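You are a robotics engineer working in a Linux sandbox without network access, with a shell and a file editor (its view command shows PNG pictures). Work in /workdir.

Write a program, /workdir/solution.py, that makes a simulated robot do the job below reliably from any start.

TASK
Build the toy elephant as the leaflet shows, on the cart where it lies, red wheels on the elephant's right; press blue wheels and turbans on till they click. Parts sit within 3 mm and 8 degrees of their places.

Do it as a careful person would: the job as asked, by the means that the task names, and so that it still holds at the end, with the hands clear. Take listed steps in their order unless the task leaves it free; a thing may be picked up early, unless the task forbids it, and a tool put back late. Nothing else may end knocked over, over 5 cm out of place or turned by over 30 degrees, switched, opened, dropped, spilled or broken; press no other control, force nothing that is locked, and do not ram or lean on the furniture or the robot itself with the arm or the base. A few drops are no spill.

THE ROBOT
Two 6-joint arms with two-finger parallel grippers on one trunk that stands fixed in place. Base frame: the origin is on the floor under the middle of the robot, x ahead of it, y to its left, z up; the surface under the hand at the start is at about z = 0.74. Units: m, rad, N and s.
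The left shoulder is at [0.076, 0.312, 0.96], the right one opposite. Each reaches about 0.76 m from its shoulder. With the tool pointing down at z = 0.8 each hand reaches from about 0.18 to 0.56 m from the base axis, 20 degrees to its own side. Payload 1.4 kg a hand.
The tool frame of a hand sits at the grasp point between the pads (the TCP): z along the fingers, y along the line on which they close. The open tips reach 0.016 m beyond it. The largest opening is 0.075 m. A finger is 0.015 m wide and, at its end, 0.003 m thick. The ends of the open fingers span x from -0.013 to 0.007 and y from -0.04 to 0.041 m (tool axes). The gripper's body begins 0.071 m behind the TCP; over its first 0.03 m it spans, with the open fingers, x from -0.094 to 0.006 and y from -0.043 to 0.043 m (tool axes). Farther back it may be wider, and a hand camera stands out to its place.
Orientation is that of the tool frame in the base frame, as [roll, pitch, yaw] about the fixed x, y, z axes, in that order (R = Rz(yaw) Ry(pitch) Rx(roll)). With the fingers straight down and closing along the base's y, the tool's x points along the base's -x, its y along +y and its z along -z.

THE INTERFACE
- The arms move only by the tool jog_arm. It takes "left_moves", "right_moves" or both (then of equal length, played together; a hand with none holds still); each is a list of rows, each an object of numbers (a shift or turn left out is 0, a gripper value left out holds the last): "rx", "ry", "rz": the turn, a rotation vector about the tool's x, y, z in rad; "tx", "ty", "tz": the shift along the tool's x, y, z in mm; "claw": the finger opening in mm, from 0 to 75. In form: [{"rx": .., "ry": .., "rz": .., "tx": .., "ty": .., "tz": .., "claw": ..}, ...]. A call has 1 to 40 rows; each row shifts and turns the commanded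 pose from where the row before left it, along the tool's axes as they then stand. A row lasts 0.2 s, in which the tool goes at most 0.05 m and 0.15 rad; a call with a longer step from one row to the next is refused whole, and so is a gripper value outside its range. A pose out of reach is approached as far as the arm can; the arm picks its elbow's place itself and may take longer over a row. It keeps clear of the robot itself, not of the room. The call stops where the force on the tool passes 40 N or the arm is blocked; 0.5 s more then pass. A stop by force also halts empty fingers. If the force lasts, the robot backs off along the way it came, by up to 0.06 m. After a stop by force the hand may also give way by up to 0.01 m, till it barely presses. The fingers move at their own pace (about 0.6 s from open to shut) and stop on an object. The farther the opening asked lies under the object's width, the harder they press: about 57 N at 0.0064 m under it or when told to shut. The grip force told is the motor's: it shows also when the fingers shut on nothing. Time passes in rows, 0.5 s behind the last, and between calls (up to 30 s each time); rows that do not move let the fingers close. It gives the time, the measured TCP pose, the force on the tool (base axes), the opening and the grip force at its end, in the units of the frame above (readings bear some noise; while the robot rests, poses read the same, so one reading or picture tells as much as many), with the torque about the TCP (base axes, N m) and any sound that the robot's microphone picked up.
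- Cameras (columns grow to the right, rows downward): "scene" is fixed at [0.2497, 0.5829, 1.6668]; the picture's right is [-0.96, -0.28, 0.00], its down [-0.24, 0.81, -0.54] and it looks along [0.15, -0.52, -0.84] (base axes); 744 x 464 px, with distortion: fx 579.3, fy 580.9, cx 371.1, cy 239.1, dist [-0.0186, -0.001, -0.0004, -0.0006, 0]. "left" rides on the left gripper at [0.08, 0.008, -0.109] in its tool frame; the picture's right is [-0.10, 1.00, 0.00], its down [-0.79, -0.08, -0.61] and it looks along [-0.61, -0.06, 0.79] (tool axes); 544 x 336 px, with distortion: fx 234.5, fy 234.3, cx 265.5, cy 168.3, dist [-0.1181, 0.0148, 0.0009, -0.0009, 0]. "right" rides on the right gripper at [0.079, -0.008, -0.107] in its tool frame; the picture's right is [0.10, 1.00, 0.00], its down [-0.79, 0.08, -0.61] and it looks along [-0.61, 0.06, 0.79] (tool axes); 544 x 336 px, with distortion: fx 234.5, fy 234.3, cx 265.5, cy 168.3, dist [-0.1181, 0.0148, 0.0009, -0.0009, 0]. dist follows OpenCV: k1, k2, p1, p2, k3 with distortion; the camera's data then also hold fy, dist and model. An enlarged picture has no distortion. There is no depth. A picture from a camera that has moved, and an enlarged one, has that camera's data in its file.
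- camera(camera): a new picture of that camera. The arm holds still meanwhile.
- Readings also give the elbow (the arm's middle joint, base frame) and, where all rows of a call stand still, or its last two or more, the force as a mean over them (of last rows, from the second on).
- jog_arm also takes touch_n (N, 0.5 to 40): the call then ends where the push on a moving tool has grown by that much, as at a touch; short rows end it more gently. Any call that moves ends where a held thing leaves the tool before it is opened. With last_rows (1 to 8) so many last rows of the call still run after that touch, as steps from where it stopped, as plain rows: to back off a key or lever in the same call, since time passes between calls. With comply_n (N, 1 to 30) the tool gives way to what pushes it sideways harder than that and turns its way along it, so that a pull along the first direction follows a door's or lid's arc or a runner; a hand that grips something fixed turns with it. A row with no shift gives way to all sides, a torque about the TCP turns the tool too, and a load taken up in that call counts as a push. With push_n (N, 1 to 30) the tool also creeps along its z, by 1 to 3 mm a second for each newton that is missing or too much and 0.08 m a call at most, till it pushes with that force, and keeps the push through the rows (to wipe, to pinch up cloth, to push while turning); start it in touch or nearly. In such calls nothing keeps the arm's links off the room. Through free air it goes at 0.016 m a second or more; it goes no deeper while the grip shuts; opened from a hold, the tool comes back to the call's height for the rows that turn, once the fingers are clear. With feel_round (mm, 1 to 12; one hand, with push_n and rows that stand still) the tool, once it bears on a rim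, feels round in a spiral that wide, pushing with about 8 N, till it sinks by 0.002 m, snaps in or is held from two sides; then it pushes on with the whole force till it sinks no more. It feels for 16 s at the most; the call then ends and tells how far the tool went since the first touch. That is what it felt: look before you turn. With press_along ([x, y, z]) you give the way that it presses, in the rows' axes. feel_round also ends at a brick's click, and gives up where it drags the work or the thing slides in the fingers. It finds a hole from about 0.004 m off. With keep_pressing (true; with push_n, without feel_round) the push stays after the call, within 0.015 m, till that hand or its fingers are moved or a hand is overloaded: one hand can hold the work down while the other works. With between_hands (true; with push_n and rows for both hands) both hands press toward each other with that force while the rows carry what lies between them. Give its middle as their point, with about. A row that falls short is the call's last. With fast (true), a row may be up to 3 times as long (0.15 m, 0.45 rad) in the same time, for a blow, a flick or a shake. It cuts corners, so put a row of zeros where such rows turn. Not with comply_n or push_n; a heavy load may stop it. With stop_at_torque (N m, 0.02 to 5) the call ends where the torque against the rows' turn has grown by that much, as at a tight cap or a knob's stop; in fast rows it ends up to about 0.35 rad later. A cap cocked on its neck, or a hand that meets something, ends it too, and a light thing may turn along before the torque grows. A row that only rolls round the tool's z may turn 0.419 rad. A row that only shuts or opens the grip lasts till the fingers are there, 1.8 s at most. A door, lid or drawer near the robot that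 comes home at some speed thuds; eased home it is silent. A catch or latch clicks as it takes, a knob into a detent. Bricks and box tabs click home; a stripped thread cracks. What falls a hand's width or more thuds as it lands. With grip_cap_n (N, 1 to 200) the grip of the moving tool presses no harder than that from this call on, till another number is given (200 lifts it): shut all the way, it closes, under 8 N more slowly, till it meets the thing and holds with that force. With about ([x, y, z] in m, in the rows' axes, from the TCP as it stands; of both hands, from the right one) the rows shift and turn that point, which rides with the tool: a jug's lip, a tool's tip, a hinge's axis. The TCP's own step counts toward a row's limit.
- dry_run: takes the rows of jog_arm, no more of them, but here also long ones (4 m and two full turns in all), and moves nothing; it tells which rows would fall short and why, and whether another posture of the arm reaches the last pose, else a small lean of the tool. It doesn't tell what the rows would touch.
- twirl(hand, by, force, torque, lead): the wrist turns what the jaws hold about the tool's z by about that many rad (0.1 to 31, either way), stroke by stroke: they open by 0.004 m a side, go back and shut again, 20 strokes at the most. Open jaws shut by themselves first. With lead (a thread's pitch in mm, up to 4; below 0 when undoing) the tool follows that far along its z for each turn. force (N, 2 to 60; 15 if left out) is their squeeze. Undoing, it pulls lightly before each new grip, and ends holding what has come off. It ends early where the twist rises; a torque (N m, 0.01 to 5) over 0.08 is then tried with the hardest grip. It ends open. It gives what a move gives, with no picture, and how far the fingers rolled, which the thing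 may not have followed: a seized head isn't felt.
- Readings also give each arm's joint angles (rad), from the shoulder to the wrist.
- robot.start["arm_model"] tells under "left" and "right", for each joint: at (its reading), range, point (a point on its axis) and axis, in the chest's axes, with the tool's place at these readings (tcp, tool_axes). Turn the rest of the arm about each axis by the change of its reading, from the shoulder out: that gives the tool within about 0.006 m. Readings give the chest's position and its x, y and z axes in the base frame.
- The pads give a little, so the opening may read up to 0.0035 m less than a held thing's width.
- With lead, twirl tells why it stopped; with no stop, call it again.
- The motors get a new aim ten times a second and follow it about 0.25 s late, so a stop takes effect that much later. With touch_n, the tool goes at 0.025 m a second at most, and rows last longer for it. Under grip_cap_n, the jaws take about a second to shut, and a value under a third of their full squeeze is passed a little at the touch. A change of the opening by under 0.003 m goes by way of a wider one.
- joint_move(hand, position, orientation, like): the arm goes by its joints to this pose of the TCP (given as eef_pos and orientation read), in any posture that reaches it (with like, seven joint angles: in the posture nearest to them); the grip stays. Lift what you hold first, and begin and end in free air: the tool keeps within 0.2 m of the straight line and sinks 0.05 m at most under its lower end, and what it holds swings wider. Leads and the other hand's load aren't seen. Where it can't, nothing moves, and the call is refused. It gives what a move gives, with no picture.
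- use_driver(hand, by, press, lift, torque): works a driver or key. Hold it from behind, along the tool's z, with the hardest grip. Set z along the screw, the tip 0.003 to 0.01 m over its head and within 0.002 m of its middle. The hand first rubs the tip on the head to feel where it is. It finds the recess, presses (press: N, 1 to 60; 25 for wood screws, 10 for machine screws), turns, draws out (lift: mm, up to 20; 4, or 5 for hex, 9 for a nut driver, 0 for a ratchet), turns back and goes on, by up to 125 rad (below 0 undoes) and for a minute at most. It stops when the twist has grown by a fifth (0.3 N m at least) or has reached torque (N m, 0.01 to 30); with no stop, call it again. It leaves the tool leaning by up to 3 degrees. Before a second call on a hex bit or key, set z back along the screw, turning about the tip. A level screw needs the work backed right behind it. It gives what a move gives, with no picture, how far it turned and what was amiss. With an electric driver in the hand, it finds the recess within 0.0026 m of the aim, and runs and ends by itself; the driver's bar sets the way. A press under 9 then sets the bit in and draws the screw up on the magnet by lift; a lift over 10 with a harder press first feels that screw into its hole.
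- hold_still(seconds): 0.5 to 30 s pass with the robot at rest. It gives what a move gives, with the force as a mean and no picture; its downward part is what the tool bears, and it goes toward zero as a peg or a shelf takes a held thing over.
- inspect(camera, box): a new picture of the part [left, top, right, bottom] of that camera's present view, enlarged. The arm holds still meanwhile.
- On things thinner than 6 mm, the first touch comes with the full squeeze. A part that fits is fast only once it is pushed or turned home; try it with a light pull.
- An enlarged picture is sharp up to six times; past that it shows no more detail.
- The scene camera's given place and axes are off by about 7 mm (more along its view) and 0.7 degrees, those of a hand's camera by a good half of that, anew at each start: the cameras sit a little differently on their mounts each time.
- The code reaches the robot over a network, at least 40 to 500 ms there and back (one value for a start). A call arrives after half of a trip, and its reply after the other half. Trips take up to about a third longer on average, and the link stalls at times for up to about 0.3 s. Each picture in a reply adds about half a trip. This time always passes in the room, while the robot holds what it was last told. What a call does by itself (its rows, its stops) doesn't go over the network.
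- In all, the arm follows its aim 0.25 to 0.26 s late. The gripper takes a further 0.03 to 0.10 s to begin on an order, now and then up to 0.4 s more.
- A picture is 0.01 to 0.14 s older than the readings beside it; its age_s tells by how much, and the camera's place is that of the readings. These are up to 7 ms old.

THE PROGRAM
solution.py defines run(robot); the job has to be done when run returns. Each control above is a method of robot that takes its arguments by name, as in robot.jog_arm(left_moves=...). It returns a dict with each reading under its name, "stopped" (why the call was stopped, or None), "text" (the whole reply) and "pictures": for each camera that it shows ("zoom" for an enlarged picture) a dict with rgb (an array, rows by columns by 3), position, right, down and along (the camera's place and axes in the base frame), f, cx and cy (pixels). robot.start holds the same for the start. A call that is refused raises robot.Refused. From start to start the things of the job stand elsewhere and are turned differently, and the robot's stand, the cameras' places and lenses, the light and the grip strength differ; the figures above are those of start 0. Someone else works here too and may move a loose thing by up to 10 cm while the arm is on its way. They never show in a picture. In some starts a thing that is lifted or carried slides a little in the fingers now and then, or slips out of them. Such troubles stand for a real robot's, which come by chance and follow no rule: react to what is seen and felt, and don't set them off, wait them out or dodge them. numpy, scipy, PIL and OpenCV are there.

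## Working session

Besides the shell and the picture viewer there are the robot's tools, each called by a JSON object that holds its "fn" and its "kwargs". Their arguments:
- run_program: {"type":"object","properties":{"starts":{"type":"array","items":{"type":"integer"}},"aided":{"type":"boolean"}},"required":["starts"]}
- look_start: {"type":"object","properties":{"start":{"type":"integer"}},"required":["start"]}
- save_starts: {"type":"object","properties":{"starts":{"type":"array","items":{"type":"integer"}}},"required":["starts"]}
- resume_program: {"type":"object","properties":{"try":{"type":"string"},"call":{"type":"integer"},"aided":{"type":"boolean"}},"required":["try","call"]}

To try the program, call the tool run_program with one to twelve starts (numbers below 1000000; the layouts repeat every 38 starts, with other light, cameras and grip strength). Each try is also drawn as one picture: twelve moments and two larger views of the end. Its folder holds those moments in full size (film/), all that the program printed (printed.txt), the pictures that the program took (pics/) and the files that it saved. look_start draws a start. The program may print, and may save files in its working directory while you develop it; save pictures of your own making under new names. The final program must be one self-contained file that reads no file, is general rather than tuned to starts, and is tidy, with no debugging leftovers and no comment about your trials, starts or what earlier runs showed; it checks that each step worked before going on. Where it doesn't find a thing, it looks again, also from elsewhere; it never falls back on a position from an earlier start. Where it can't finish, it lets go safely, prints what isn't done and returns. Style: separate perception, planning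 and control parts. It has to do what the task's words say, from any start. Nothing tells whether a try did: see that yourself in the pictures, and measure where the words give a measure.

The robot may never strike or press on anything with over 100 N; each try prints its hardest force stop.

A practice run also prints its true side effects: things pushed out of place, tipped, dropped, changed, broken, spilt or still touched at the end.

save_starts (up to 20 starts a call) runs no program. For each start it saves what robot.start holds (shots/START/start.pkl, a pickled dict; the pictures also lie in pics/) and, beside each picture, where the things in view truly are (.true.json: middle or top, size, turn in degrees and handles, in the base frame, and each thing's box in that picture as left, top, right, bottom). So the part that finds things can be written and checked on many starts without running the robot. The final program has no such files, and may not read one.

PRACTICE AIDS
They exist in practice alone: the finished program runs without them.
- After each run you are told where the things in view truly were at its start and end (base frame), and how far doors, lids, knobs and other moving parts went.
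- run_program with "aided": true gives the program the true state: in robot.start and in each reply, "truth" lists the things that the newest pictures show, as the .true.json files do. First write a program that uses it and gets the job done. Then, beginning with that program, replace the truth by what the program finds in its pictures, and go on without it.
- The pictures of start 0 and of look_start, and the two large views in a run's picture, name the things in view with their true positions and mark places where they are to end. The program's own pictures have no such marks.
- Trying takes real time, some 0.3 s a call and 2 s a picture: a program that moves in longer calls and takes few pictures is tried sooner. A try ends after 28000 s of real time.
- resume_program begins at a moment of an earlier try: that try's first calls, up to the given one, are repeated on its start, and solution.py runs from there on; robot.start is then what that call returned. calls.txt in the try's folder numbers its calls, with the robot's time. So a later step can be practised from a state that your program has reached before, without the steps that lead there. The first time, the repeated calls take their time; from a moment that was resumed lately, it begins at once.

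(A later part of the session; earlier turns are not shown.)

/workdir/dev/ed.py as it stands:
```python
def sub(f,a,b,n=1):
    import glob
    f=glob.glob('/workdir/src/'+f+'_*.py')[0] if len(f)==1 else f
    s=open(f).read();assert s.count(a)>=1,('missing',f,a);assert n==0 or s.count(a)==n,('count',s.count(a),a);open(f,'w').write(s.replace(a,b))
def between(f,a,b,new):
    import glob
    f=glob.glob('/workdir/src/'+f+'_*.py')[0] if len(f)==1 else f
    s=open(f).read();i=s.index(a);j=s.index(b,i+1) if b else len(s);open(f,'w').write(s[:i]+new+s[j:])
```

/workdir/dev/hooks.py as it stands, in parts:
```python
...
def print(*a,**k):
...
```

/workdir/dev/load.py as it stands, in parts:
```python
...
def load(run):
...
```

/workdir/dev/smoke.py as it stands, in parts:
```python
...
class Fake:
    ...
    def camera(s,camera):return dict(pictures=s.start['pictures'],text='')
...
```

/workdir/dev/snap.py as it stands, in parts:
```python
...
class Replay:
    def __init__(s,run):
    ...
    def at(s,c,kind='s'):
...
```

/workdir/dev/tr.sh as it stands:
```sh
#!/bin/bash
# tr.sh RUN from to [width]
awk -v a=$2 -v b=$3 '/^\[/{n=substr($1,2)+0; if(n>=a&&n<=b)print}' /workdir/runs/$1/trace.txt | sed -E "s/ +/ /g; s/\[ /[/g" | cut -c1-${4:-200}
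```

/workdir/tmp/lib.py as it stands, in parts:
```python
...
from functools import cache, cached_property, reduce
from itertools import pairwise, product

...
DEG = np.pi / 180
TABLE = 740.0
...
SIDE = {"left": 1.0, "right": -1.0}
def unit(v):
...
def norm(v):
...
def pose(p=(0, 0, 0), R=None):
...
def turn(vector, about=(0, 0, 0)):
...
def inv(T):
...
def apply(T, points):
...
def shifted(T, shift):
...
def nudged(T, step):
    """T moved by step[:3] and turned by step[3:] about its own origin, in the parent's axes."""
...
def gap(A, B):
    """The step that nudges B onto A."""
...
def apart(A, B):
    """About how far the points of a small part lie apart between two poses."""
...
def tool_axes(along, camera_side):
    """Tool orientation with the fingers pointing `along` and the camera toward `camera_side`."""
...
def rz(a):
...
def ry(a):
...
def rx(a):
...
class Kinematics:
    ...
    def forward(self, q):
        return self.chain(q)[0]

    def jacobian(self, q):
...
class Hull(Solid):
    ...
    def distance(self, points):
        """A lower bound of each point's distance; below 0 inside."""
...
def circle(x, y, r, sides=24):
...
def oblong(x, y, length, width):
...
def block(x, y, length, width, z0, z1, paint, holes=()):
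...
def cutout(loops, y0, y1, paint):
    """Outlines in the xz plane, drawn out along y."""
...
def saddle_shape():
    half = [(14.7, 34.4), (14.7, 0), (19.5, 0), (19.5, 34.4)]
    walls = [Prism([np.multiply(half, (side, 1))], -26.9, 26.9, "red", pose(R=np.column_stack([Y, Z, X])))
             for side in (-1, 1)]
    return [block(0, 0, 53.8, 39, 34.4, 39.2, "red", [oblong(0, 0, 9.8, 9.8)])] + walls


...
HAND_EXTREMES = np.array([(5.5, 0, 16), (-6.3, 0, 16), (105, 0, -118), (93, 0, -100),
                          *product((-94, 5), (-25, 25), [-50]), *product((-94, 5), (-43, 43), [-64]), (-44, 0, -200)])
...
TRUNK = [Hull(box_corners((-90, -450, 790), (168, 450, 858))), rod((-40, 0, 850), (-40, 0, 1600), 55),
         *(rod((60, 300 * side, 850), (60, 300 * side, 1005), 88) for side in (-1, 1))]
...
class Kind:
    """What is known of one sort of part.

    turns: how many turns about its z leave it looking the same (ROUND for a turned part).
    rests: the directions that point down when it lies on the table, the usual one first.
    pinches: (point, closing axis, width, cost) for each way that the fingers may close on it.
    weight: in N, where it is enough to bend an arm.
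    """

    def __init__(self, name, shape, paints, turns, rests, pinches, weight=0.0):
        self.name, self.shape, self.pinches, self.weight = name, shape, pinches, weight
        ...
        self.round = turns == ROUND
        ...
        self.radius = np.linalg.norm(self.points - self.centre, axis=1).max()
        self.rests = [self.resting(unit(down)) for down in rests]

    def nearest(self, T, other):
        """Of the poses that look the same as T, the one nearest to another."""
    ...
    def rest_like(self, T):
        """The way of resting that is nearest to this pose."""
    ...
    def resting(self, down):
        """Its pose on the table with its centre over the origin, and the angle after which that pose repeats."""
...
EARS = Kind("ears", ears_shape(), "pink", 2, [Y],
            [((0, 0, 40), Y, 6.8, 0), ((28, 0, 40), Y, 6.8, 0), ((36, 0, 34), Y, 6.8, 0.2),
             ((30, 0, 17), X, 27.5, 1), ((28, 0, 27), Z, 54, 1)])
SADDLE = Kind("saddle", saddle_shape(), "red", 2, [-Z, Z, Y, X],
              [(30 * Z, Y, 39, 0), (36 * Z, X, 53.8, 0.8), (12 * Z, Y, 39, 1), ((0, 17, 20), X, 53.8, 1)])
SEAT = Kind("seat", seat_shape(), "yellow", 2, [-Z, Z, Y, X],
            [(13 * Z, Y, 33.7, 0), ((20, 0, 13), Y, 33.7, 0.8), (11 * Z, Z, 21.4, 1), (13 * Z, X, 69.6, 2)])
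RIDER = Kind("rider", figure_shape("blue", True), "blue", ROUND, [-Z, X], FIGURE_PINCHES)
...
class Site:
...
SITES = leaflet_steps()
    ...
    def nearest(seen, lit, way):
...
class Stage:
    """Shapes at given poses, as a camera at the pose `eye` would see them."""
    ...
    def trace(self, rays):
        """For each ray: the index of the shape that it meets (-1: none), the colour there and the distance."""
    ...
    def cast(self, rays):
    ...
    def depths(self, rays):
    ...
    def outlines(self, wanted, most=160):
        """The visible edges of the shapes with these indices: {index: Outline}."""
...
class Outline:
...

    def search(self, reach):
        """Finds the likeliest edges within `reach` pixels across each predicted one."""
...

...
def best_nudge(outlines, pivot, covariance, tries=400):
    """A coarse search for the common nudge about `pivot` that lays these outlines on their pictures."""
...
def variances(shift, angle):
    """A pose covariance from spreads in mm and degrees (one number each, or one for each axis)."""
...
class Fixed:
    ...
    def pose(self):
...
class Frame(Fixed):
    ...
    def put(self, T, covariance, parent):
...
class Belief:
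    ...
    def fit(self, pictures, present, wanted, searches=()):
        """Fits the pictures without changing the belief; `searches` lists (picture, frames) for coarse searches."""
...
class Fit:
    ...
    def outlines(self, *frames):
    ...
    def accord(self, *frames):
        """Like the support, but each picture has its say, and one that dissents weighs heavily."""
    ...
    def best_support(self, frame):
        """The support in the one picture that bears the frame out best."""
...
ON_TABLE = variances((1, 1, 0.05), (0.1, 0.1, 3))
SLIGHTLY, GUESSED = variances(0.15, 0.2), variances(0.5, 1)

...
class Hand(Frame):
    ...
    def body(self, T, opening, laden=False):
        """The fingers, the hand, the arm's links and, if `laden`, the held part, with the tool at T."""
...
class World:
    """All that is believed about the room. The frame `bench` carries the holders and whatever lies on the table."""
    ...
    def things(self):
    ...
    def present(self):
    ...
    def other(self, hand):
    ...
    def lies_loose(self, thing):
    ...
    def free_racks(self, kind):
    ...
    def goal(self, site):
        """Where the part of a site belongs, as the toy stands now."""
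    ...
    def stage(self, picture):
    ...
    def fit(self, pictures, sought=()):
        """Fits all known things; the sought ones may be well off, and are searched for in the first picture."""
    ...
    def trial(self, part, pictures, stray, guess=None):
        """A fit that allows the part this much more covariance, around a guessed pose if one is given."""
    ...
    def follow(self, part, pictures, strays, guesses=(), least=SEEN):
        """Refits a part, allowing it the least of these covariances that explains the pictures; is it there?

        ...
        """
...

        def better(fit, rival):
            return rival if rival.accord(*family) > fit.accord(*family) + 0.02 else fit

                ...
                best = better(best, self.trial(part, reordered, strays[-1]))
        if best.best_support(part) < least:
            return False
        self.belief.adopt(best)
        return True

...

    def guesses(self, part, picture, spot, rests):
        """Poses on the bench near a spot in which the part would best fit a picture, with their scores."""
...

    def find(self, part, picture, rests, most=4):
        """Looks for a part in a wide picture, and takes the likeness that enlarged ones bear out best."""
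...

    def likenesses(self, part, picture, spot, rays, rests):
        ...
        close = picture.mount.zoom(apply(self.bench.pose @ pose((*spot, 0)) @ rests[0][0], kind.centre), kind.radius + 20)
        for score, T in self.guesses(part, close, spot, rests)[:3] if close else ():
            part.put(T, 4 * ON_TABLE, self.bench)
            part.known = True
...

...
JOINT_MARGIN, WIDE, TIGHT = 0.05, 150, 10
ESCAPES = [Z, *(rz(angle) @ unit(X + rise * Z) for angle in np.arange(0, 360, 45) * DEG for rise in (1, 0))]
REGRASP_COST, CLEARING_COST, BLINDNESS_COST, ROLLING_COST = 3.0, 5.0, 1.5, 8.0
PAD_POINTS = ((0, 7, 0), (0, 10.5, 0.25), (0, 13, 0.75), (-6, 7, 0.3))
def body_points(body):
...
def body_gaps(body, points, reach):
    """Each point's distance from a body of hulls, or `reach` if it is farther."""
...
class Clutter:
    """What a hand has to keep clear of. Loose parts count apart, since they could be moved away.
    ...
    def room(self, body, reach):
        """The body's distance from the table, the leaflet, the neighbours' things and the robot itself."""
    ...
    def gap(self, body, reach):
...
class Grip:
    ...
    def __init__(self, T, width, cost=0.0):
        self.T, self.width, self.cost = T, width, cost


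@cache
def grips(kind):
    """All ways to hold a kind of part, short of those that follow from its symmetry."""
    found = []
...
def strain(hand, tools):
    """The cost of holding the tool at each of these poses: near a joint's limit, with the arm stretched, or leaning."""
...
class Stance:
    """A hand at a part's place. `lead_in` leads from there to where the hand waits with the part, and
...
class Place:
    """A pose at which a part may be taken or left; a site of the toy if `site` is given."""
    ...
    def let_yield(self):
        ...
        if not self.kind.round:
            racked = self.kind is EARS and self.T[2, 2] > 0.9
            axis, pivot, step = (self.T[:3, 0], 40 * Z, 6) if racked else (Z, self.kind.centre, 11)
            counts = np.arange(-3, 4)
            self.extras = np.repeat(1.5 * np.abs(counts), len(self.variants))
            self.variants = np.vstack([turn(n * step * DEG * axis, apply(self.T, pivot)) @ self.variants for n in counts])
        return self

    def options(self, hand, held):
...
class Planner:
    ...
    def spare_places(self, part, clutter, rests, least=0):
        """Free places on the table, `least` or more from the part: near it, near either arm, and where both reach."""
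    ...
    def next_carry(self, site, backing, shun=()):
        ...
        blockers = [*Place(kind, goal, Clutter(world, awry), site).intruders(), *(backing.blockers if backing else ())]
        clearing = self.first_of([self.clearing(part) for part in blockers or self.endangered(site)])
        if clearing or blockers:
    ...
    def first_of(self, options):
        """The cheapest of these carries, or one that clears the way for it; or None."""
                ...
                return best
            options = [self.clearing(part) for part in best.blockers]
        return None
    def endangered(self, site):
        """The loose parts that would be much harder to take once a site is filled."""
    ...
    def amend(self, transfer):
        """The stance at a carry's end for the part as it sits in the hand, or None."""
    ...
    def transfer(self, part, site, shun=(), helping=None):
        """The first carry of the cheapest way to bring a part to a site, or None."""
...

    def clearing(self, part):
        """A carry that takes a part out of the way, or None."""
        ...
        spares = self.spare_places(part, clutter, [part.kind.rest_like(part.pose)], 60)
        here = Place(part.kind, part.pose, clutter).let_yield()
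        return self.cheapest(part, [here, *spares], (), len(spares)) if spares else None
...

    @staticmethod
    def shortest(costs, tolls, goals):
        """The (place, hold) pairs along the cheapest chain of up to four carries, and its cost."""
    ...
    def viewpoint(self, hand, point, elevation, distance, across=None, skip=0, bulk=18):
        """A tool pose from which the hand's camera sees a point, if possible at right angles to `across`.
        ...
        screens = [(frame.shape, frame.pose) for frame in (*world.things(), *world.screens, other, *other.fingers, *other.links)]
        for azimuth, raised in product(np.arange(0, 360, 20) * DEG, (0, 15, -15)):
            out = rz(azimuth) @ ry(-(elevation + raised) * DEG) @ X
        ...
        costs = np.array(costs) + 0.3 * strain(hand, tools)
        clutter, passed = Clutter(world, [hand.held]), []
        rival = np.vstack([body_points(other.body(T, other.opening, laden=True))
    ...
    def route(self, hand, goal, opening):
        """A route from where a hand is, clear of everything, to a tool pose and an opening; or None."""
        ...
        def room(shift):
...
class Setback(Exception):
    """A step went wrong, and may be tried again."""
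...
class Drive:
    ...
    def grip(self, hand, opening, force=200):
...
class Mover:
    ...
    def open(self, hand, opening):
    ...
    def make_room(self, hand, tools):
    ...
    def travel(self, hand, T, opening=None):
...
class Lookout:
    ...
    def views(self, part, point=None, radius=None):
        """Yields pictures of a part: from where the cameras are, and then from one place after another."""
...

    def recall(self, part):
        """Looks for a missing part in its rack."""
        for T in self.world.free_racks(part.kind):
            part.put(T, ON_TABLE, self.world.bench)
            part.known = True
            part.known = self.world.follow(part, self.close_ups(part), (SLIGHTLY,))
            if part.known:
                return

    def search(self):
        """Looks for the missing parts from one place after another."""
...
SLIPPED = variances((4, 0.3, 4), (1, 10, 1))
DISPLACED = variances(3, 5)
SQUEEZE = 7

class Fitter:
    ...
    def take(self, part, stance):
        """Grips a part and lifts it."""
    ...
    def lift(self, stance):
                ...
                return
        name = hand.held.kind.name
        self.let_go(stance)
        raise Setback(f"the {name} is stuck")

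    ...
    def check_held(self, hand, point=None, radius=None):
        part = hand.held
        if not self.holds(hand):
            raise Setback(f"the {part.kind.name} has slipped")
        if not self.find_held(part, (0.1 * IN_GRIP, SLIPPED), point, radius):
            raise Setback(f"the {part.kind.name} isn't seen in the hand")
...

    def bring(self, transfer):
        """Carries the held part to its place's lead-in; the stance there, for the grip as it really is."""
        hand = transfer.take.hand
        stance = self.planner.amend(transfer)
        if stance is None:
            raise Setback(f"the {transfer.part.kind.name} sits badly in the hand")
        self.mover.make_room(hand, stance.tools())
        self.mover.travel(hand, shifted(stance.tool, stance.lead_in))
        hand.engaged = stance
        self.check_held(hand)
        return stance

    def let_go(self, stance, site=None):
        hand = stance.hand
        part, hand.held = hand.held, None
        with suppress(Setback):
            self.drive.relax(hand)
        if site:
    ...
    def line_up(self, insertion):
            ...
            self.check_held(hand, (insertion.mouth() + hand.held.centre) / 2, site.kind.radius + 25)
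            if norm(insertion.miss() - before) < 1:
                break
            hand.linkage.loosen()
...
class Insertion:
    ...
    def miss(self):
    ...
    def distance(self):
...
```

View /workdir/tmp/v.png

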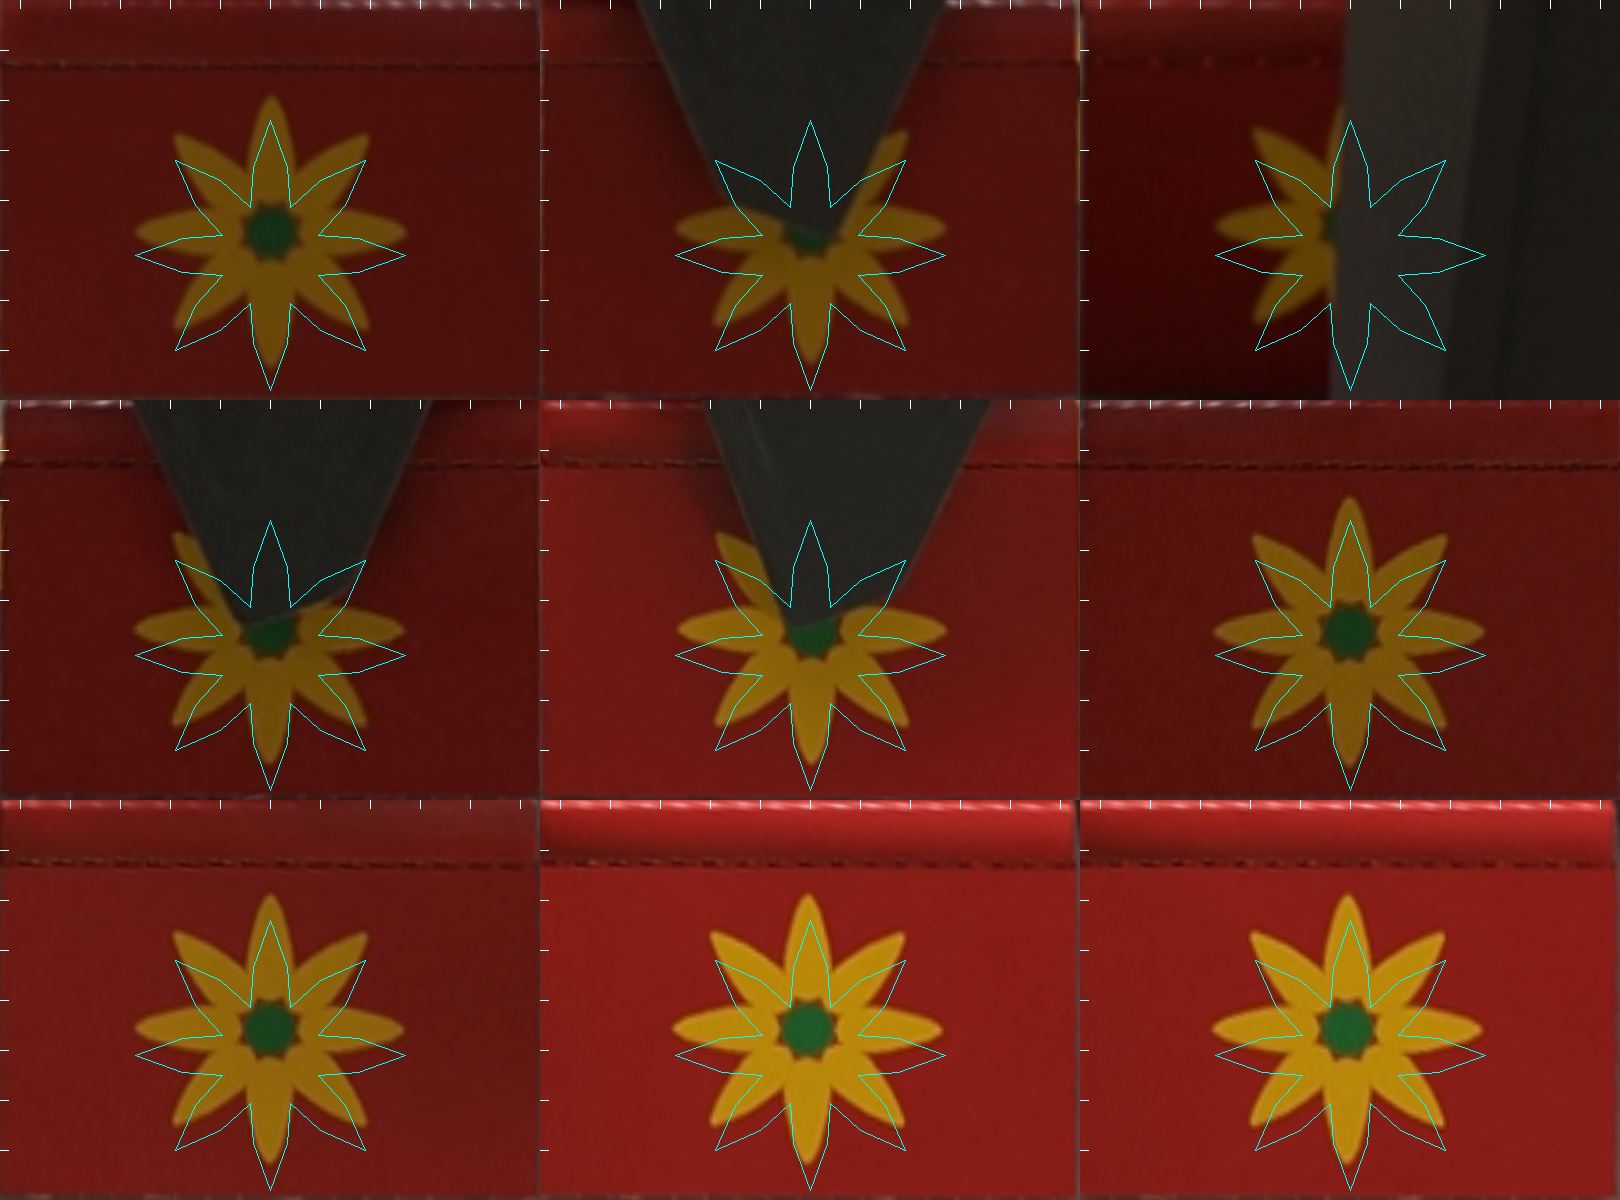

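```bash
cd /workdir && python - <<'E'
import glob,re,collections
C=collections.Counter();N=collections.Counter();ex=collections.defaultdict(list)
for f in sorted(glob.glob('runs/02[356]_*/trace.txt')):
    site=None;prev=''
    for l in open(f):
        if 'ADVANCE' in l:site=re.search(r'ADVANCE (.*) t=',l).group(1)
        if 'view ->' in l and ' insert ' in prev:
            N[site]+=1
            if 'False' in l:C[site]+=1;ex[site].append(f.split('/')[1]+':'+l[1:l.index(']')])
        if 'route ->' not in l:prev=l
for s in N:print(s,C[s],N[s],ex[s][-8:])
E
```

```text
elephant 0 33 []
ears 0 32 []
saddle 0 34 []
seat 0 30 []
rear rider 0 30 []
front rider 0 30 []
rear turban 0 30 []
front turban 0 29 []
parasol 0 37 []
rear guard 0 30 []
front guard 3 35 ['023_start8:1006', '026_start47:704', '026_start6:710']
```

```bash
cd /workdir && dev/tr.sh 026_start6 695 730 230; dev/tr.sh 026_start47 690 712 230; grep -h -A1 "insert.*front guard" runs/026_*/trace.txt | cut -c1-150
```

```text
[696] follow -> guard True r0.67x47 r0.56x26 / r0.87x48 r0.63x30 err[-0.3 -3.3 0.1] sd[0.36, 0.26, 0.28]
[700] follow -> guard True r0.48x61 / r0.74x60 err[-0. -4.6 0.3] sd[0.65, 0.59, 0.35]
[705] follow -> guard True r0.80x56 / r0.74x60 err[1.2 -5.2 -0.4] sd[0.66, 0.59, 0.68] inhand[-6.3 0.1 30.4][0.323, 0.007, -0.946] w16.3
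[705] bring <guard 1.6 to front guard>
[706] route -> right [0. 0. 0.] [12.7 -0. -12.7]
[710] follow -> guard True r0.58x55 / r0.66x49 err[2.8 -2.8 0.1] sd[0.32, 0.29, 1.21] inhand[-9.4 0.6 28.4][0.421, -0.012, -0.907] w16.2
[710] insert <right c0.7 z[0.28, -0.17, -0.95] x[0.8 -0.5 0.3] at[320.8 78. 814.1] o50> front guard
[710] view -> left False [-176.6 360.3 307.8]
[711] follow -> guard True r0.52x59 / r0.85x37 / r0.81x41 err[2.8 -2.8 -0. ] sd[0.26, 0.27, 0.91] inhand[-9.6 0.8 28.6][0.42, -0.016, -0.907] w16.2
[714] settle -> None 19.2 d=19.2 lat[0.5 0.4 0. ] F[0.8 0.9 -1.1]
[715] settle -> None 14.2 d=13.6 lat[-0. -0.3 -0. ] F[-1.2 -2.9 1. ]
[717] follow -> guard True r0.47x61 s0.71x24 / r0.84x42 s0.53x34 / r0.84x42 s0.58x35 err[2.3 -2.9 -0.2] sd[0.19, 0.2, 0.45] inhand[-9.5 1. 28.4][0.419, -0.023, -0.907] w16.2
[719] settle -> None 12.7 d=12.5 lat[0.2 -0.1 -0. ] F[0.6 0.4 0. ]
[721] stir -> None 0.0 d=10.5 lat[-0.8 1.7 0. ] F[-0.1 0.3 0.8]
[721] feed -> False 0.0 d=10.5 lat[-0.8 1.7 0. ] F[-0.1 0.3 0.8]
[722] settle -> None 19.2 d=19.6 lat[-0.2 0.6 0. ] F[0.3 -0.5 -0.9]
[723] settle -> None 14.2 d=15.0 lat[-0.5 -0.1 0. ] F[-0.4 -1.3 0.4]
[725] follow -> guard True r0.48x61 s0.75x19 / r0.84x41 s0.64x26 / r0.79x42 s0.65x29 err[3.2 -2.4 0.2] sd[0.19, 0.18, 0.4] inhand[-9.5 1.1 28.6][0.417, -0.028, -0.909] w16.2
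[726] settle -> None 12.7 d=13.0 lat[0.1 0.1 0. ] F[-0.2 1.3 0. ]
[728] stir -> None 1.0 d=9.8 lat[0.1 -0.6 -0. ] F[0.2 -2.4 1.8]
[728] feed -> False 1.0 d=9.8 lat[0.1 -0.6 -0. ] F[0.2 -2.4 1.8]
[729] view -> left False [-176.6 360.3 307.9]
[692] follow -> guard True r0.80x100 r0.80x56 / r0.80x100 r0.80x56 err[3. -3.2 -0.3] sd[0.3, 0.25, 0.07]
[696] follow -> guard True r0.81x103 / r0.84x104 err[3.2 -2.8 -0.3] sd[0.42, 0.4, 0.07]
[699] follow -> guard True r0.90x80 / r0.92x81 err[3.4 -3.6 -0.3] sd[0.63, 0.59, 0.54] inhand[-0.3 -0. 27.8][-0.005, 0.002, -1.0] w16.3
[699] bring <guard 2.8 to front guard>
[700] route -> right [0. 0. 0.] [21. 21. -29.7]
[704] follow -> guard True r0.55x43 / r0.58x44 err[4.7 -2.4 0.6] sd[0.62, 0.36, 1.26] inhand[0. -0.1 26.6][0.013, 0.001, -1.0] w16.3
[704] insert <right c2.5 z[-0.01, -0.0, -1.0] x[0.9 -0.5 -0. ] at[274.8 77.7 811. ] o50> front guard
[704] view -> left False [-129.8 357.4 307.6]
[705] follow -> guard True r0.58x41 / r0.61x41 err[4.8 -2.4 0.7] sd[0.48, 0.28, 0.93] inhand[0.1 -0.1 26.5][0.014, 0.001, -1.0] w16.3
[707] settle -> None 19.2 d=20.3 lat[0.7 -0.1 -0. ] F[-2.2 -5.8 -0.1]
[711] settle -> None 14.2 d=15.1 lat[0.3 0.3 -0. ] F[0.8 1.8 0.1]
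[712] follow -> guard False r0.54x37 / r0.54x38 err[4.8 -1.9 1. ] sd[0.73, 0.62, 0.99] inhand[0.1 -0.1 26.5][0.014, 0.001, -1.0] w16.3
[759] insert <right c0.7 z[0.28, -0.16, -0.95] x[ 0.8 -0.5  0.3] at[309.5  82.4 815.1] o50> front guard
[760]   view -> left True [-47.1 263.2  87.9]
--
[772] insert <right c0.6 z[0.27, -0.18, -0.95] x[ 0.8 -0.5  0.3] at[312.1  35.5 814.8] o36> front guard
[773]   view -> left True [-51.7 298.7 198.2]
--
[811] insert <left c1.0 z[0.36, 0.36, -0.86] x[0.6 0.6 0.5] at[318.  172.5 812.8] o36> front guard
[812]   view -> right True [  41.6 -231.6  153.9]
--
[798] insert <right c0.7 z[0.32, -0.19, -0.93] x[ 0.8 -0.5  0.4] at[318.1 -21.6 813.4] o50> front guard
[799]   view -> left True [ 42.  231.4 152.3]
--
[773] insert <right c1.8 z[0.56, -0.32, -0.77] x[-0.7  0.4 -0.6] at[322.   85.7 810.7] o36> front guard
[774]   view -> left True [ 51.9 296.2 196.3]
--
[906] insert <right c0.6 z[0.27, -0.16, -0.95] x[ 0.8 -0.5  0.3] at[318.4  35.8 814.1] o36> front guard
[907]   view -> left True [-51.9 297.7 197.7]
--
[704] insert <right c2.5 z[-0.01, -0.0, -1.0] x[ 0.9 -0.5 -0. ] at[274.8  77.7 811. ] o50> front guard
[704]   view -> left False [-129.8  357.4  307.6]
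--
[840] insert <right c0.7 z[0.28, -0.17, -0.95] x[ 0.8 -0.5  0.3] at[362.2  78.1 813.5] o50> front guard
[841]   view -> left True [ 52.  297.1 197.5]
--
[710] insert <right c0.7 z[0.28, -0.17, -0.95] x[ 0.8 -0.5  0.3] at[320.8  78.  814.1] o50> front guard
[710]   view -> left False [-176.6  360.3  307.8]
--
[813] insert <left c0.7 z[0.36, 0.19, -0.91] x[0.8 0.5 0.4] at[321.   74.2 813.5] o50> front guard
[814]   view -> right True [ -40.3 -231.5  152.3]
--
[692] insert <right c0.6 z[0.29, -0.17, -0.94] x[ 0.8 -0.5  0.3] at[365.6 -16.3 814.2] o36> front guard
[693]   view -> left True [-46.2 263.2  85.3]
```

```bash
cd /workdir && grep -H "left the tool" runs/02[356]_*/trace.txt | grep '##' | cut -c1-160; ls -d runs/* | wc -l; grep -H "##" runs/026_*/trace.txt | cut -c6-150
```

```text
runs/023_start16/trace.txt:[529] ## Setback at the rear turban: stopped in row 14 (left hand): the held thing left the tool; the commanded pose is now the measu
runs/023_start3/trace.txt:[780] ## Setback at the rear guard: stopped in row 14 (left hand): the held thing left the tool; the commanded pose is now the measure
runs/026_start43/trace.txt:[684] ## Setback at the parasol: stopped in row 14 (right hand): the held thing left the tool; the commanded pose is now the measured
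runs/026_start47/trace.txt:[153] ## Setback at the front blue wheel: stopped in row 22 (left hand): the held thing left the tool; the commanded pose is now the 
36
026_start11/trace.txt:[814] ## The elephant is built.
026_start12/trace.txt:[853] ## The elephant is built.
026_start14/trace.txt:[393] ## Setback at the ears: the ears is stuck
026_start14/trace.txt:[411] ## Setback at the ears: the ears isn't where it was
026_start14/trace.txt:[438] ## Setback at the ears: the ears isn't where it was
026_start14/trace.txt:[474] ## Setback at the ears: no way to do it was found
026_start14/trace.txt:[475] ## Stopped, since no way to do it was found. Not done: ears, saddle, seat, rear rider, front rider, rear turban, fron
026_start15/trace.txt:[597] ## Setback at the rear turban: the turban isn't where it was
026_start15/trace.txt:[870] ## The elephant is built.
026_start18/trace.txt:[422] ## Setback at the saddle: the saddle isn't where it was
026_start18/trace.txt:[843] ## The elephant is built.
026_start3/trace.txt:[648] ## Setback at the parasol: the hand doesn't get to its pose
026_start3/trace.txt:[811] ## The elephant is built.
026_start43/trace.txt:[95] ## Setback at the rear axle: the hand doesn't get to its pose
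026_start43/trace.txt:[684] ## Setback at the parasol: stopped in row 14 (right hand): the held thing left the tool; the commanded pose is now th
026_start43/trace.txt:[765] ## Setback at the parasol: it doesn't sit in its place
026_start43/trace.txt:[1029] ## The elephant is built.
026_start47/trace.txt:[153] ## Setback at the front blue wheel: stopped in row 22 (left hand): the held thing left the tool; the commanded pose i
026_start47/trace.txt:[751] ## The elephant is built.
026_start51/trace.txt:[354] ## Setback at the ears: the ears isn't where it was
026_start51/trace.txt:[881] ## The elephant is built.
026_start57/trace.txt:[553] ## Setback at the saddle: the hand doesn't get to its pose
026_start57/trace.txt:[612] ## Setback at the saddle: the hand doesn't get to its pose
026_start57/trace.txt:[668] ## Setback at the saddle: the hand doesn't get to its pose
026_start57/trace.txt:[725] ## Setback at the saddle: the hand doesn't get to its pose
026_start57/trace.txt:[744] ## Stopped, since the hand doesn't get to its pose. Not done: saddle, seat, rear rider, front rider, rear turban, fro
026_start6/trace.txt:[544] ## Setback at the front turban: the turban isn't where it was
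026_start6/trace.txt:[762] ## Setback at the front guard: the front guard doesn't go home
026_start6/trace.txt:[854] ## The elephant is built.
026_start7/trace.txt:[723] ## The elephant is built.
```

```bash
cd /workdir && cat > tmp/e.py <<'E'
from ed import *
# 1 rest pose
between('g','    @staticmethod\n    def rest_pose',None,'''    @cache
    def rest_pose(self, hand):
        """High and out to the side, so far that the arm hides little of the work from the scene camera."""
        eye, rated = self.world.scene.pose, []
        rays = unit(np.array(list(product(np.arange(230, 660, 60), np.arange(-350, 500, 50), [TABLE + 20]))) - eye[:3, 3])
        for azimuth in (55, 70, 85, 100, 110):
            outward = rz(SIDE[hand.name] * azimuth * DEG) @ X
            T = pose(hand.kinematics.base + 230 * outward + 40 * Z, tool_axes(0.3 * outward - Z, -outward))
            rated.append((np.mean(Stage(None, eye, hand.body(T, 75)).cast(rays)[0] >= 0) + azimuth / 2000, T))
        return min(rated, key=lambda item: item[0])[1]
''')
# 2 flower, twins
sub('c','''    return [block(0, 0, 53.8, 39, 34.4, 39.2, "red", [oblong(0, 0, 9.8, 9.8)])] + walls
''','''    petal = [(5.9, -22.5), (9.5, -12.5), (12.4, -5), (13.5, 0), (12.4, 5), (9.5, 12.5)]
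    flower = [(r * np.sin((a + b) * DEG), 17 + r * np.cos((a + b) * DEG)) for a in range(0, 360, 45) for r, b in petal]
    prints = [cutout([outline], 16 * side, y * side, paint) for side in (-1, 1)
              for outline, y, paint in ((flower, 19.55, "yellow"), (circle(0, 17, 2.8, 12), 19.6, "green"))]
    return [block(0, 0, 53.8, 39, 34.4, 39.2, "red", [oblong(0, 0, 9.8, 9.8)]), *walls, *prints]
''')
sub('c','''    weight: in N, where it is enough to bend an arm.
''','''    weight: in N, where it is enough to bend an arm.
    rolls: the angles about its x axis that leave its outline the same, but not its faces.
''')
sub('c','def __init__(self, name, shape, paints, turns, rests, pinches, weight=0.0):','def __init__(self, name, shape, paints, turns, rests, pinches, weight=0.0, rolls=()):')
sub('c','''        self.rests = [self.resting(unit(down)) for down in rests]
''','''        self.rests = [self.resting(unit(down)) for down in rests]
        self.rolls = [turn(angle * DEG * X, self.centre) for angle in rolls]
''')
sub('c','((0, 17, 20), X, 53.8, 1)])','((0, 17, 20), X, 53.8, 1)],\n              rolls=(90, 180, 270))')
sub('c','(13 * Z, X, 69.6, 2)])','(13 * Z, X, 69.6, 2)],\n            rolls=[180])')
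sub('f','''        if best.best_support(part) < least:
            return False
''','''        found = nudged(part.T, best.x[part.slots])
        for roll in part.kind.rolls if self.lies_loose(part) else ():
            best = better(best, self.trial(part, pictures, ON_TABLE, found @ roll), 0.04)
        if best.best_support(part) < least:
            return False
''')
sub('f','''        def better(fit, rival):
            return rival if rival.accord(*family) > fit.accord(*family) + 0.02 else fit''','''        def better(fit, rival, margin=0.02):
            return rival if rival.accord(*family) > fit.accord(*family) + margin else fit''')
between('f','    def guesses(self','    def find(self','''    def guesses(self, part, picture, spot, rest, period):
        """Poses on the bench near a spot in which the part would best fit a picture, with their scores."""
        self.stage(picture)
        kind, bench, rated = part.kind, self.bench.pose, []
        near = [(thing.shape, thing.pose) for thing in self.present()]
        stray = variances((3 + 0.2 * kind.radius) * (X + Y), 10 * (period > 1) * Z)
        for yaw in np.arange(0, period - 0.01, 22.5 * DEG):
            T = bench @ pose((*spot, 0), rz(yaw)) @ rest
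            outline = Stage(picture, picture.mount.pose, [(part.shape, T), *near]).outlines([0], 80).get(0)
            if outline is not None and len(outline.points) > 25:
                pivot = apply(T, kind.centre)
                step, score = best_nudge([outline], pivot, stray, 120)
                rated.append((score, inv(bench) @ shifted(turn(step[3:], pivot) @ T, step[:3])))
        return sorted(rated, key=lambda item: -item[0])

''')
sub('f','''        for score, T in self.guesses(part, close, spot, rests)[:3] if close else ():
''','''        rated = [self.guesses(part, close, spot, *rest) for rest in rests if close]
        for score, T in (guess for guesses in rated for guess in guesses[:3 if len(rests) == 1 else 2]):
''')
# 3 ears
between('g','            racked = self.kind is EARS and self.T[2, 2] > 0.9\n','        return self\n','''            racked = self.kind is EARS and self.T[2, 2] > 0.9
            pivot = apply(self.T, 40 * Z if racked else self.kind.centre)
            steps = [5 * Z + tilt * self.T[:3, 0] for tilt in (-2, 2)] if racked else [11 * Z]
            turns = [(0, Z), *product((-1, 1, -2, 2, -3, 3), steps)]
            self.extras = np.repeat([1.5 * abs(count) for count, _ in turns], len(self.variants))
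            self.variants = np.vstack([turn(count * step * DEG, pivot) @ self.variants for count, step in turns])
''')
between('i','    def recall(self','    def search(self','''    def recall(self, part):
        """Looks for a missing part in its rack."""
        for T in self.world.free_racks(part.kind):
            part.put(T, ON_TABLE, self.world.bench)
            part.known = True
            part.known = any(self.world.follow(part, pictures, (SLIGHTLY, DISPLACED)) for pictures in islice(self.views(part), 2))
            if part.known:
                return

''')
sub('a','from itertools import pairwise, product','from itertools import islice, pairwise, product')
sub('j','DISPLACED = variances(3, 5)\n','')
sub('f','SLIGHTLY, GUESSED = variances(0.15, 0.2), variances(0.5, 1)','SLIGHTLY, GUESSED, DISPLACED = variances(0.15, 0.2), variances(0.5, 1), variances(3, 5)')
sub('j','''        name = hand.held.kind.name
        self.let_go(stance)
        raise Setback(f"the {name} is stuck")''','''        part = hand.held
        self.let_go(stance)
        part.known = False
        raise Setback(f"the {part.kind.name} is stuck")''')
# 4 bring
between('j','    def bring(self','    def let_go','''    def bring(self, transfer):
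        """Carries the held part to its place's lead-in; the stance there, for the grip as it really is."""
        hand, part = transfer.take.hand, transfer.part
        for _ in range(3):
            stance = self.planner.amend(transfer)
            if stance is None:
                break
            hand.engaged = None
            self.mover.make_room(hand, stance.tools())
            self.mover.travel(hand, shifted(stance.tool, stance.lead_in))
            hand.engaged = stance
            self.check_held(hand)
            if stance.grip.slip(part) < 4:
                return stance
        raise Setback(f"the {part.kind.name} sits badly in the hand")

''')
sub('g','''        self.T, self.width, self.cost = T, width, cost
''','''        self.T, self.width, self.cost = T, width, cost

    def slip(self, part):
        """How far a held part has shifted from this grip."""
        return apart(part.kind.nearest(inv(self.T), part.T), part.T)
''')
sub('j','''            if norm(insertion.miss() - before) < 1:
''','''            if insertion.stance.grip.slip(hand.held) > 8:
                raise Setback(f"the {site.name} has shifted in the hand")
            if norm(insertion.miss() - before) < 1:
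''')
# 5 clearing
sub('g','3.0, 5.0, 1.5, 8.0','3.0, 3.5, 1.5, 8.0')
sub('g','''        clearing = self.first_of([self.clearing(part) for part in blockers or self.endangered(site)])''','''        clearing = self.first_of([self.clearing(part, backing) for part in blockers or self.endangered(site)])''')
sub('g','options = [self.clearing(part) for part in best.blockers]','options = [self.clearing(part, best.take, best.leave) for part in best.blockers]')
between('g','    def clearing(self','        here = Place(part.kind','''    def clearing(self, part, *stances):
        """A carry that takes a part out of the way, also of these stances; or None."""
        clutter = Clutter(self.world, [part])
        bodies = [stance.hand.body(T, stance.opening) for stance in filter(None, stances) for T in stance.tools()]
        spares = [place for place in self.spare_places(part, clutter, [part.kind.rest_like(part.pose)], 60)
                  if all(body_gaps(body, apply(place.T, part.points), 10).min() >= 10 for body in bodies)]
''')
# 6 viewpoint
between('g','        for azimuth, raised in product(np.arange(0, 360, 20)','        clutter, passed = ','''        aims = np.array(list(product(np.arange(0, 360, 45), (-21, -8, 6), (0, -25, 25))))
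        turns = np.array([pose(R=rz(roll) @ rx(nod) @ ry(pan)) for roll, nod, pan in aims * DEG]) @ inv(hand.camera.T)
        squints = np.abs(aims[:, 1] + (21 if bulk < WIDE else 8)) / 80 + np.abs(aims[:, 2]) / 50
        for azimuth, raised in product(np.arange(0, 360, 20) * DEG, (0, 15, -15)):
            out = rz(azimuth) @ ry(-(elevation + raised) * DEG) @ X
            if Stage(None, pose(point + distance * out), screens).depths(-out[None])[0] < distance - bulk:
                continue
            cost = abs(raised) / 30 + (0 if across is None else 3 * (out @ across) ** 2)
            for farther in (0, 60, 140):
                tools.extend(pose(point + (distance + farther) * out, tool_axes(-out, Z + 0.01 * X)) @ turns)
                costs.extend(cost + farther / 150 + squints)
        tools = np.reshape(tools, (-1, 4, 4))
        costs = np.array(costs) + 0.3 * strain(hand, tools)
''')
E
PYTHONPATH=dev python tmp/e.py && cd dev && cat > t52.py <<'E'
from snap import *
for run,c in (('026_start6',710),('026_start47',704),('023_start8',1006),('026_start51',840)):
    r=Replay(run);c=max(k for k in r.calls if k<=c);p,pics,st=r.at(c);w=r.w;pl=Planner(w);h=p.parent;o=w.other(h)
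    site=SITES[-1];mouth=apply(w.goal(site),site.lead-site.depth*site.way)
    h.engaged=Stance(0,h,None,shifted(h.pose,-22*Z),50,22*Z,45*Z)
    for skip in (0,1):
        t=time.time();T=pl.viewpoint(o,mouth,33,220,across=unit(h.camera.pose[:3,3]-mouth),bulk=10+.6*site.kind.radius,skip=skip)
        print(run,T is not None and (apply(T,o.camera.T[:3,3])-mouth,unit(apply(inv(T@o.camera.T),mouth))),time.time()-t)
E
python t52.py
```

```text
026_start6 (array([-40.78, 231.26, 152.5 ]), array([-0.39, -0.36,  0.85])) 0.986788272857666
026_start6 False 1.1416759490966797
026_start47 (array([-40.78, 231.26, 152.5 ]), array([-0.39, -0.36,  0.85])) 0.9786806106567383
026_start47 False 1.0408413410186768
023_start8 (array([ 171.19, -296.51,  111.25]), array([ 0.39, -0.36,  0.85])) 1.3884589672088623
023_start8 False 1.3110418319702148
026_start51 False 1.1890778541564941
026_start51 False 1.2556257247924805
```

```bash
cd /workdir/dev && cat > t53.py <<'E'
from snap import *
_g=Clutter.gap;C=Counter()
def g(s,body,reach):
    v=_g(s,body,reach)
    if v<25:
        pts=body_points(body[:4]+body[5:]);
        C['trunk%d'%np.argmin([z.distance(pts).min() for z in TRUNK]) if min(z.distance(pts).min() for z in TRUNK)<40 else 'table' if pts[:,2].min()<770 else 'room' if s.room(body,25)<25 else 'things']+=1
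    else:C['rival']+=1
    return v
Clutter.gap=g
for run,c in (('026_start6',710),('026_start47',704),('023_start8',1006),('026_start51',840)):
    r=Replay(run);c=max(k for k in r.calls if k<=c);p,pics,st=r.at(c);w=r.w;pl=Planner(w);h=p.parent;o=w.other(h)
    site=SITES[-1];mouth=apply(w.goal(site),site.lead-site.depth*site.way)
    h.engaged=Stance(0,h,None,shifted(h.pose,-22*Z),50,22*Z,45*Z);C.clear()
    T=pl.viewpoint(o,mouth,33,220,across=unit(h.camera.pose[:3,3]-mouth),bulk=10+.6*site.kind.radius);print(C)
E
python t53.py
```

```text
Counter({'trunk3': 199, 'rival': 141, 'trunk0': 105, 'trunk1': 10})
Counter({'trunk3': 233, 'trunk0': 118, 'rival': 64, 'trunk1': 19})
Counter({'trunk2': 287, 'rival': 140, 'trunk0': 104, 'trunk1': 39, 'trunk3': 17})
Counter({'rival': 273, 'trunk3': 202, 'trunk0': 123, 'trunk1': 2})
```

```bash
cd /workdir && cat > tmp/e.py <<'E'
from ed import *
between('g','    def viewpoint(self','    def route(self','''    def outlooks(self, hand, point, elevation, distance, across, bulk):
        """The tool poses in reach from which the hand's camera would see a point, the best first."""
        world, other, tools, costs = self.world, self.world.other(hand), [], []
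        screens = [(frame.shape, frame.pose) for frame in (*world.things(), *world.screens, other, *other.fingers, *other.links)]
        aims = np.array(list(product(np.arange(0, 360, 45), (-21, -8, 6), (0, -25, 25))))
        turns = np.array([pose(R=rz(roll) @ rx(nod) @ ry(pan)) for roll, nod, pan in aims * DEG]) @ inv(hand.camera.T)
        squints = np.abs(aims[:, 1] + (21 if bulk < WIDE else 8)) / 80 + np.abs(aims[:, 2]) / 50
        for azimuth, raised in product(np.arange(0, 360, 20) * DEG, (0, 15, -15)):
            out = rz(azimuth) @ ry(-(elevation + raised) * DEG) @ X
            if Stage(None, pose(point + distance * out), screens).depths(-out[None])[0] < distance - bulk:
                continue
            cost = abs(raised) / 30 + (0 if across is None else 3 * (out @ across) ** 2)
            for farther in (0, 60, 140):
                tools.extend(pose(point + (distance + farther) * out, tool_axes(-out, Z + 0.01 * X)) @ turns)
                costs.extend(cost + farther / 150 + squints)
        tools = np.reshape(tools, (-1, 4, 4))
        costs = np.array(costs) + 0.3 * strain(hand, tools)
        return tools[np.argsort(costs)[:np.isfinite(costs).sum()]]

    def viewpoint(self, hand, point, elevation, distance, across=None, skip=0, bulk=18):
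        """A tool pose from which the hand's camera sees a point, if possible at right angles to `across`.

        It keeps clear of the other hand's work, and passes over the `skip` best directions.
        What lies within `bulk` of the point doesn't count as hiding it.
        """
        other, clutter, passed = self.world.other(hand), Clutter(self.world, [hand.held]), []
        rival = [piece for T in (other.pose, *(other.engaged.tools() if other.engaged else ()))
                 for piece in other.body(T, other.opening, laden=True)]
        tools, rival_points = self.outlooks(hand, point, elevation, distance, across, bulk), body_points(rival)
        for body, room in (([(TRUNK, pose())], 25), (rival, 55)):
            for extreme in HAND_EXTREMES:
                tools = tools[body_gaps(body, tools[:, :3] @ np.r_[extreme, 1], room) >= room]
        for T in tools[:600]:
            sight, body = unit(point - apply(T, hand.camera.T[:3, 3])), hand.body(T, hand.opening)
            if any(sight @ earlier > 0.85 for earlier in passed):
                continue
            if clutter.gap(body, 25) >= 25 and body_gaps(body, rival_points, 55).min() >= 55:
                if len(passed) == skip:
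                    return T
                passed.append(sight)
        return None

''')
E
PYTHONPATH=dev python tmp/e.py && cd dev && python t52.py && python t53.py
```

```text
026_start6 (array([-40.78, 231.26, 152.5 ]), array([-0.39, -0.36,  0.85])) 0.13073325157165527
026_start6 (array([133.15, 230.62,  86.52]), array([-0.39, -0.36,  0.85])) 0.16594195365905762
026_start47 (array([-40.78, 231.26, 152.5 ]), array([-0.39, -0.36,  0.85])) 0.12054753303527832
026_start47 (array([150.96, 261.47, 196.07]), array([-0.39, -0.36,  0.85])) 0.1610720157623291
023_start8 (array([ 171.19, -296.51,  111.25]), array([ 0.39, -0.36,  0.85])) 0.10794353485107422
023_start8 (array([ 184.53, -154.84,  267.53]), array([-0.39, -0.36,  0.85])) 0.131943941116333
026_start51 (array([-46.24, 262.25,  86.52]), array([-0.39, -0.36,  0.85])) 0.13696956634521484
026_start51 (array([171.19, 296.51, 111.25]), array([-0.42,  0.1 ,  0.9 ])) 0.2170698642730713
Counter({'trunk3': 14, 'rival': 4})
Counter({'trunk3': 8, 'rival': 4, 'trunk1': 1})
Counter({'trunk2': 4, 'rival': 3})
Counter({'trunk3': 12, 'rival': 7})
```

```bash
cd /workdir/dev && cat > t54.py <<'E'
from snap import *
F=[];_f=World.fit
def f2(s,*a):F.append(_f(s,*a));return F[-1]
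World.fit=f2
for run in sys.argv[1:]:
    r=Replay(run);out=[]
    for c in r.calls:
        d=pickle.load(gzip.open(f'{r.dir}/snap/s{c:04d}.gz'))
        if r.w.belief.members[d['part']].kind not in(SADDLE,SEAT):continue
        p,pics,st=r.at(c)
        if not r.w.lies_loose(p):continue
        F.clear();T=p.T;ok=r.w.follow(p,pics,st);A=[f.accord(p) for f in F];k=len(p.kind.rolls)
        out.append(f'{c}{p.kind.name[:2]} {max(A[:-k]):.2f}{max(A[-k:])-max(A[:-k]):+.2f}'+('' if ok else ' LOST')+(' SWITCH up%.0f'%p.T[2,2] if p.T[:3,2]@T[:3,2]<.5 else ''))
    print(run,' | '.join(out),flush=True)
E
(python t54.py 026_start{57,43,47,51,3,6} > ../tmp/a.txt &  python t54.py 026_start{7,11,12,14,15,18} > ../tmp/b.txt; wait); cat ../tmp/a.txt ../tmp/b.txt
```

```text
026_start57 95sa 0.47-0.05 LOST | 103se 0.90+0.00 | 110se 0.90-0.00 | 124se 0.93-0.00 | 444sa 0.65+0.22 SWITCH up1 | 450sa 0.61+0.22 SWITCH up1 | 468sa 0.65+0.26 SWITCH up1 | 491sa 0.74+0.14 SWITCH up1 | 498sa 0.89+0.06 SWITCH up1 | 513sa 0.61+0.07 SWITCH up-0 | 521sa 0.69+0.21 SWITCH up-0 | 529sa 0.67+0.22 SWITCH up-0 | 572sa 0.68+0.23 SWITCH up-0 | 590sa 0.71+0.21 SWITCH up-0 | 597sa 0.70+0.16 SWITCH up-0 | 628sa 0.68+0.23 SWITCH up-0 | 646sa 0.71+0.20 SWITCH up-0 | 651sa 0.71+0.17 SWITCH up-0 | 684sa 0.68+0.23 SWITCH up-0 | 702sa 0.71+0.21 SWITCH up-0 | 708sa 0.72+0.15 SWITCH up-0 | 741sa 0.68+0.23 SWITCH up-0
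026_start43 413sa 0.90-0.23 | 417sa 0.85-0.18 | 459se 0.91+0.02 | 465se 0.89+0.02
026_start47 356sa 0.88-0.24 | 361sa 0.83-0.20 | 398se 0.90+0.02 | 403se 0.88-0.01
026_start51 430sa 0.85-0.25 | 437sa 0.82-0.20 | 476se 0.90+0.01 | 481se 0.88+0.01
026_start3 52sa 0.90-0.23 | 57sa 0.84-0.17 | 71sa 0.92-0.24 | 391sa 0.91-0.21 | 399sa 0.86-0.15 | 438se 0.90+0.01 | 443se 0.86+0.01
026_start6 330sa 0.90-0.22 | 334sa 0.81-0.22 | 382se 0.91+0.01 | 388se 0.89+0.01
026_start7 362sa 0.89-0.22 | 368sa 0.76-0.15 | 402se 0.89+0.02 | 405se 0.77+0.01
026_start11 393sa 0.87-0.21 | 398sa 0.79-0.14 | 439se 0.90+0.02 | 445se 0.86+0.02
026_start12 110sa 0.88-0.26 | 117sa 0.83-0.23 | 130sa 0.93-0.32 | 401sa 0.91-0.19 | 409sa 0.85-0.13 | 452se 0.93+0.01 | 456se 0.90+0.02
026_start14 
026_start15 395sa 0.87-0.20 | 402sa 0.85-0.17 | 442se 0.88+0.01 | 449se 0.85+0.01
026_start18 36se 0.89-0.00 | 49se 0.89-0.00 | 54se 0.90+0.00 | 69se 0.92+0.01 | 422sa 0.86-0.21 | 442sa 0.87-0.18 | 445sa 0.76-0.14 | 484se 0.92+0.01 | 489se 0.89+0.01
```

```bash
cd /workdir/dev && cat > t55.py <<'E'
from snap import *
F=[];_f=World.fit
def f2(s,*a):F.append(_f(s,*a));return F[-1]
World.fit=f2
_o=Stage.outlines;Stage.outlines=lambda s,w,most=160:_o(s,w,600)
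for run in sys.argv[1:]:
    r=Replay(run);out=[]
    for c in r.calls:
        d=pickle.load(gzip.open(f'{r.dir}/snap/s{c:04d}.gz'))
        if r.w.belief.members[d['part']].kind not in(SEAT,):continue
        p,pics,st=r.at(c)
        if not r.w.lies_loose(p):continue
        F.clear();T=p.T;ok=r.w.follow(p,pics,st)
        out.append(f'{c} '+' v '.join(' '.join(f'{o.picture.mount.name[0]}{o.weights.sum():.0f}/{len(o.points)}' for o in f.outlines(p)) for f in (F[0],F[-1])))
    print(run,' | '.join(out),flush=True)
E
(python t55.py 026_start{57,43,47,51} > ../tmp/a.txt &  python t55.py 026_start{7,11,12,18} > ../tmp/b.txt; wait); cat ../tmp/a.txt ../tmp/b.txt
```

```text
026_start57 103 l115/156 s116/146 l110/152 v l85/118 s91/127 l87/114 | 110 l109/158 s93/123 v l88/119 s66/99 | 124 l122/157 s121/158 v l93/119 s101/135
026_start43 459 l114/158 r117/166 s91/118 l112/158 v l95/119 r93/129 s81/97 l96/117 | 465 l102/157 r76/120 s59/74 v l89/118 r67/96 s53/66
026_start47 398 l77/100 r79/101 s81/125 l66/94 v l44/61 r65/78 s57/82 l41/55 | 403 l56/82 s83/112 v l29/49 s46/64
026_start51 476 l115/154 r109/154 s57/74 l96/153 v l95/118 r88/125 s57/72 l91/118 | 481 l93/155 r86/118 v l85/117 r70/99
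026_start7 402 l103/154 l103/154 v l86/117 l85/117 | 405 l65/138 v l57/109
026_start11 439 l118/157 r64/107 s135/199 l115/156 v l93/120 r52/79 s111/152 l95/116 | 445 l103/156 s133/197 r29/70 v l87/119 s106/151 r27/52
026_start12 452 r134/167 r120/165 v r188/228 r191/228 | 456 r102/145 v r86/114
026_start18 36 l124/165 s110/159 v l100/132 s89/124 | 49 l120/155 s76/104 l109/153 v l88/113 s62/88 l85/113 | 54 l113/157 s75/98 v l88/119 s59/75 | 69 l110/155 s103/127 v l86/115 s87/105 | 484 l111/156 r120/149 s75/88 l109/156 v l90/118 r99/115 s72/81 l92/118 | 489 l90/154 r85/106 v l81/119 r71/84
```

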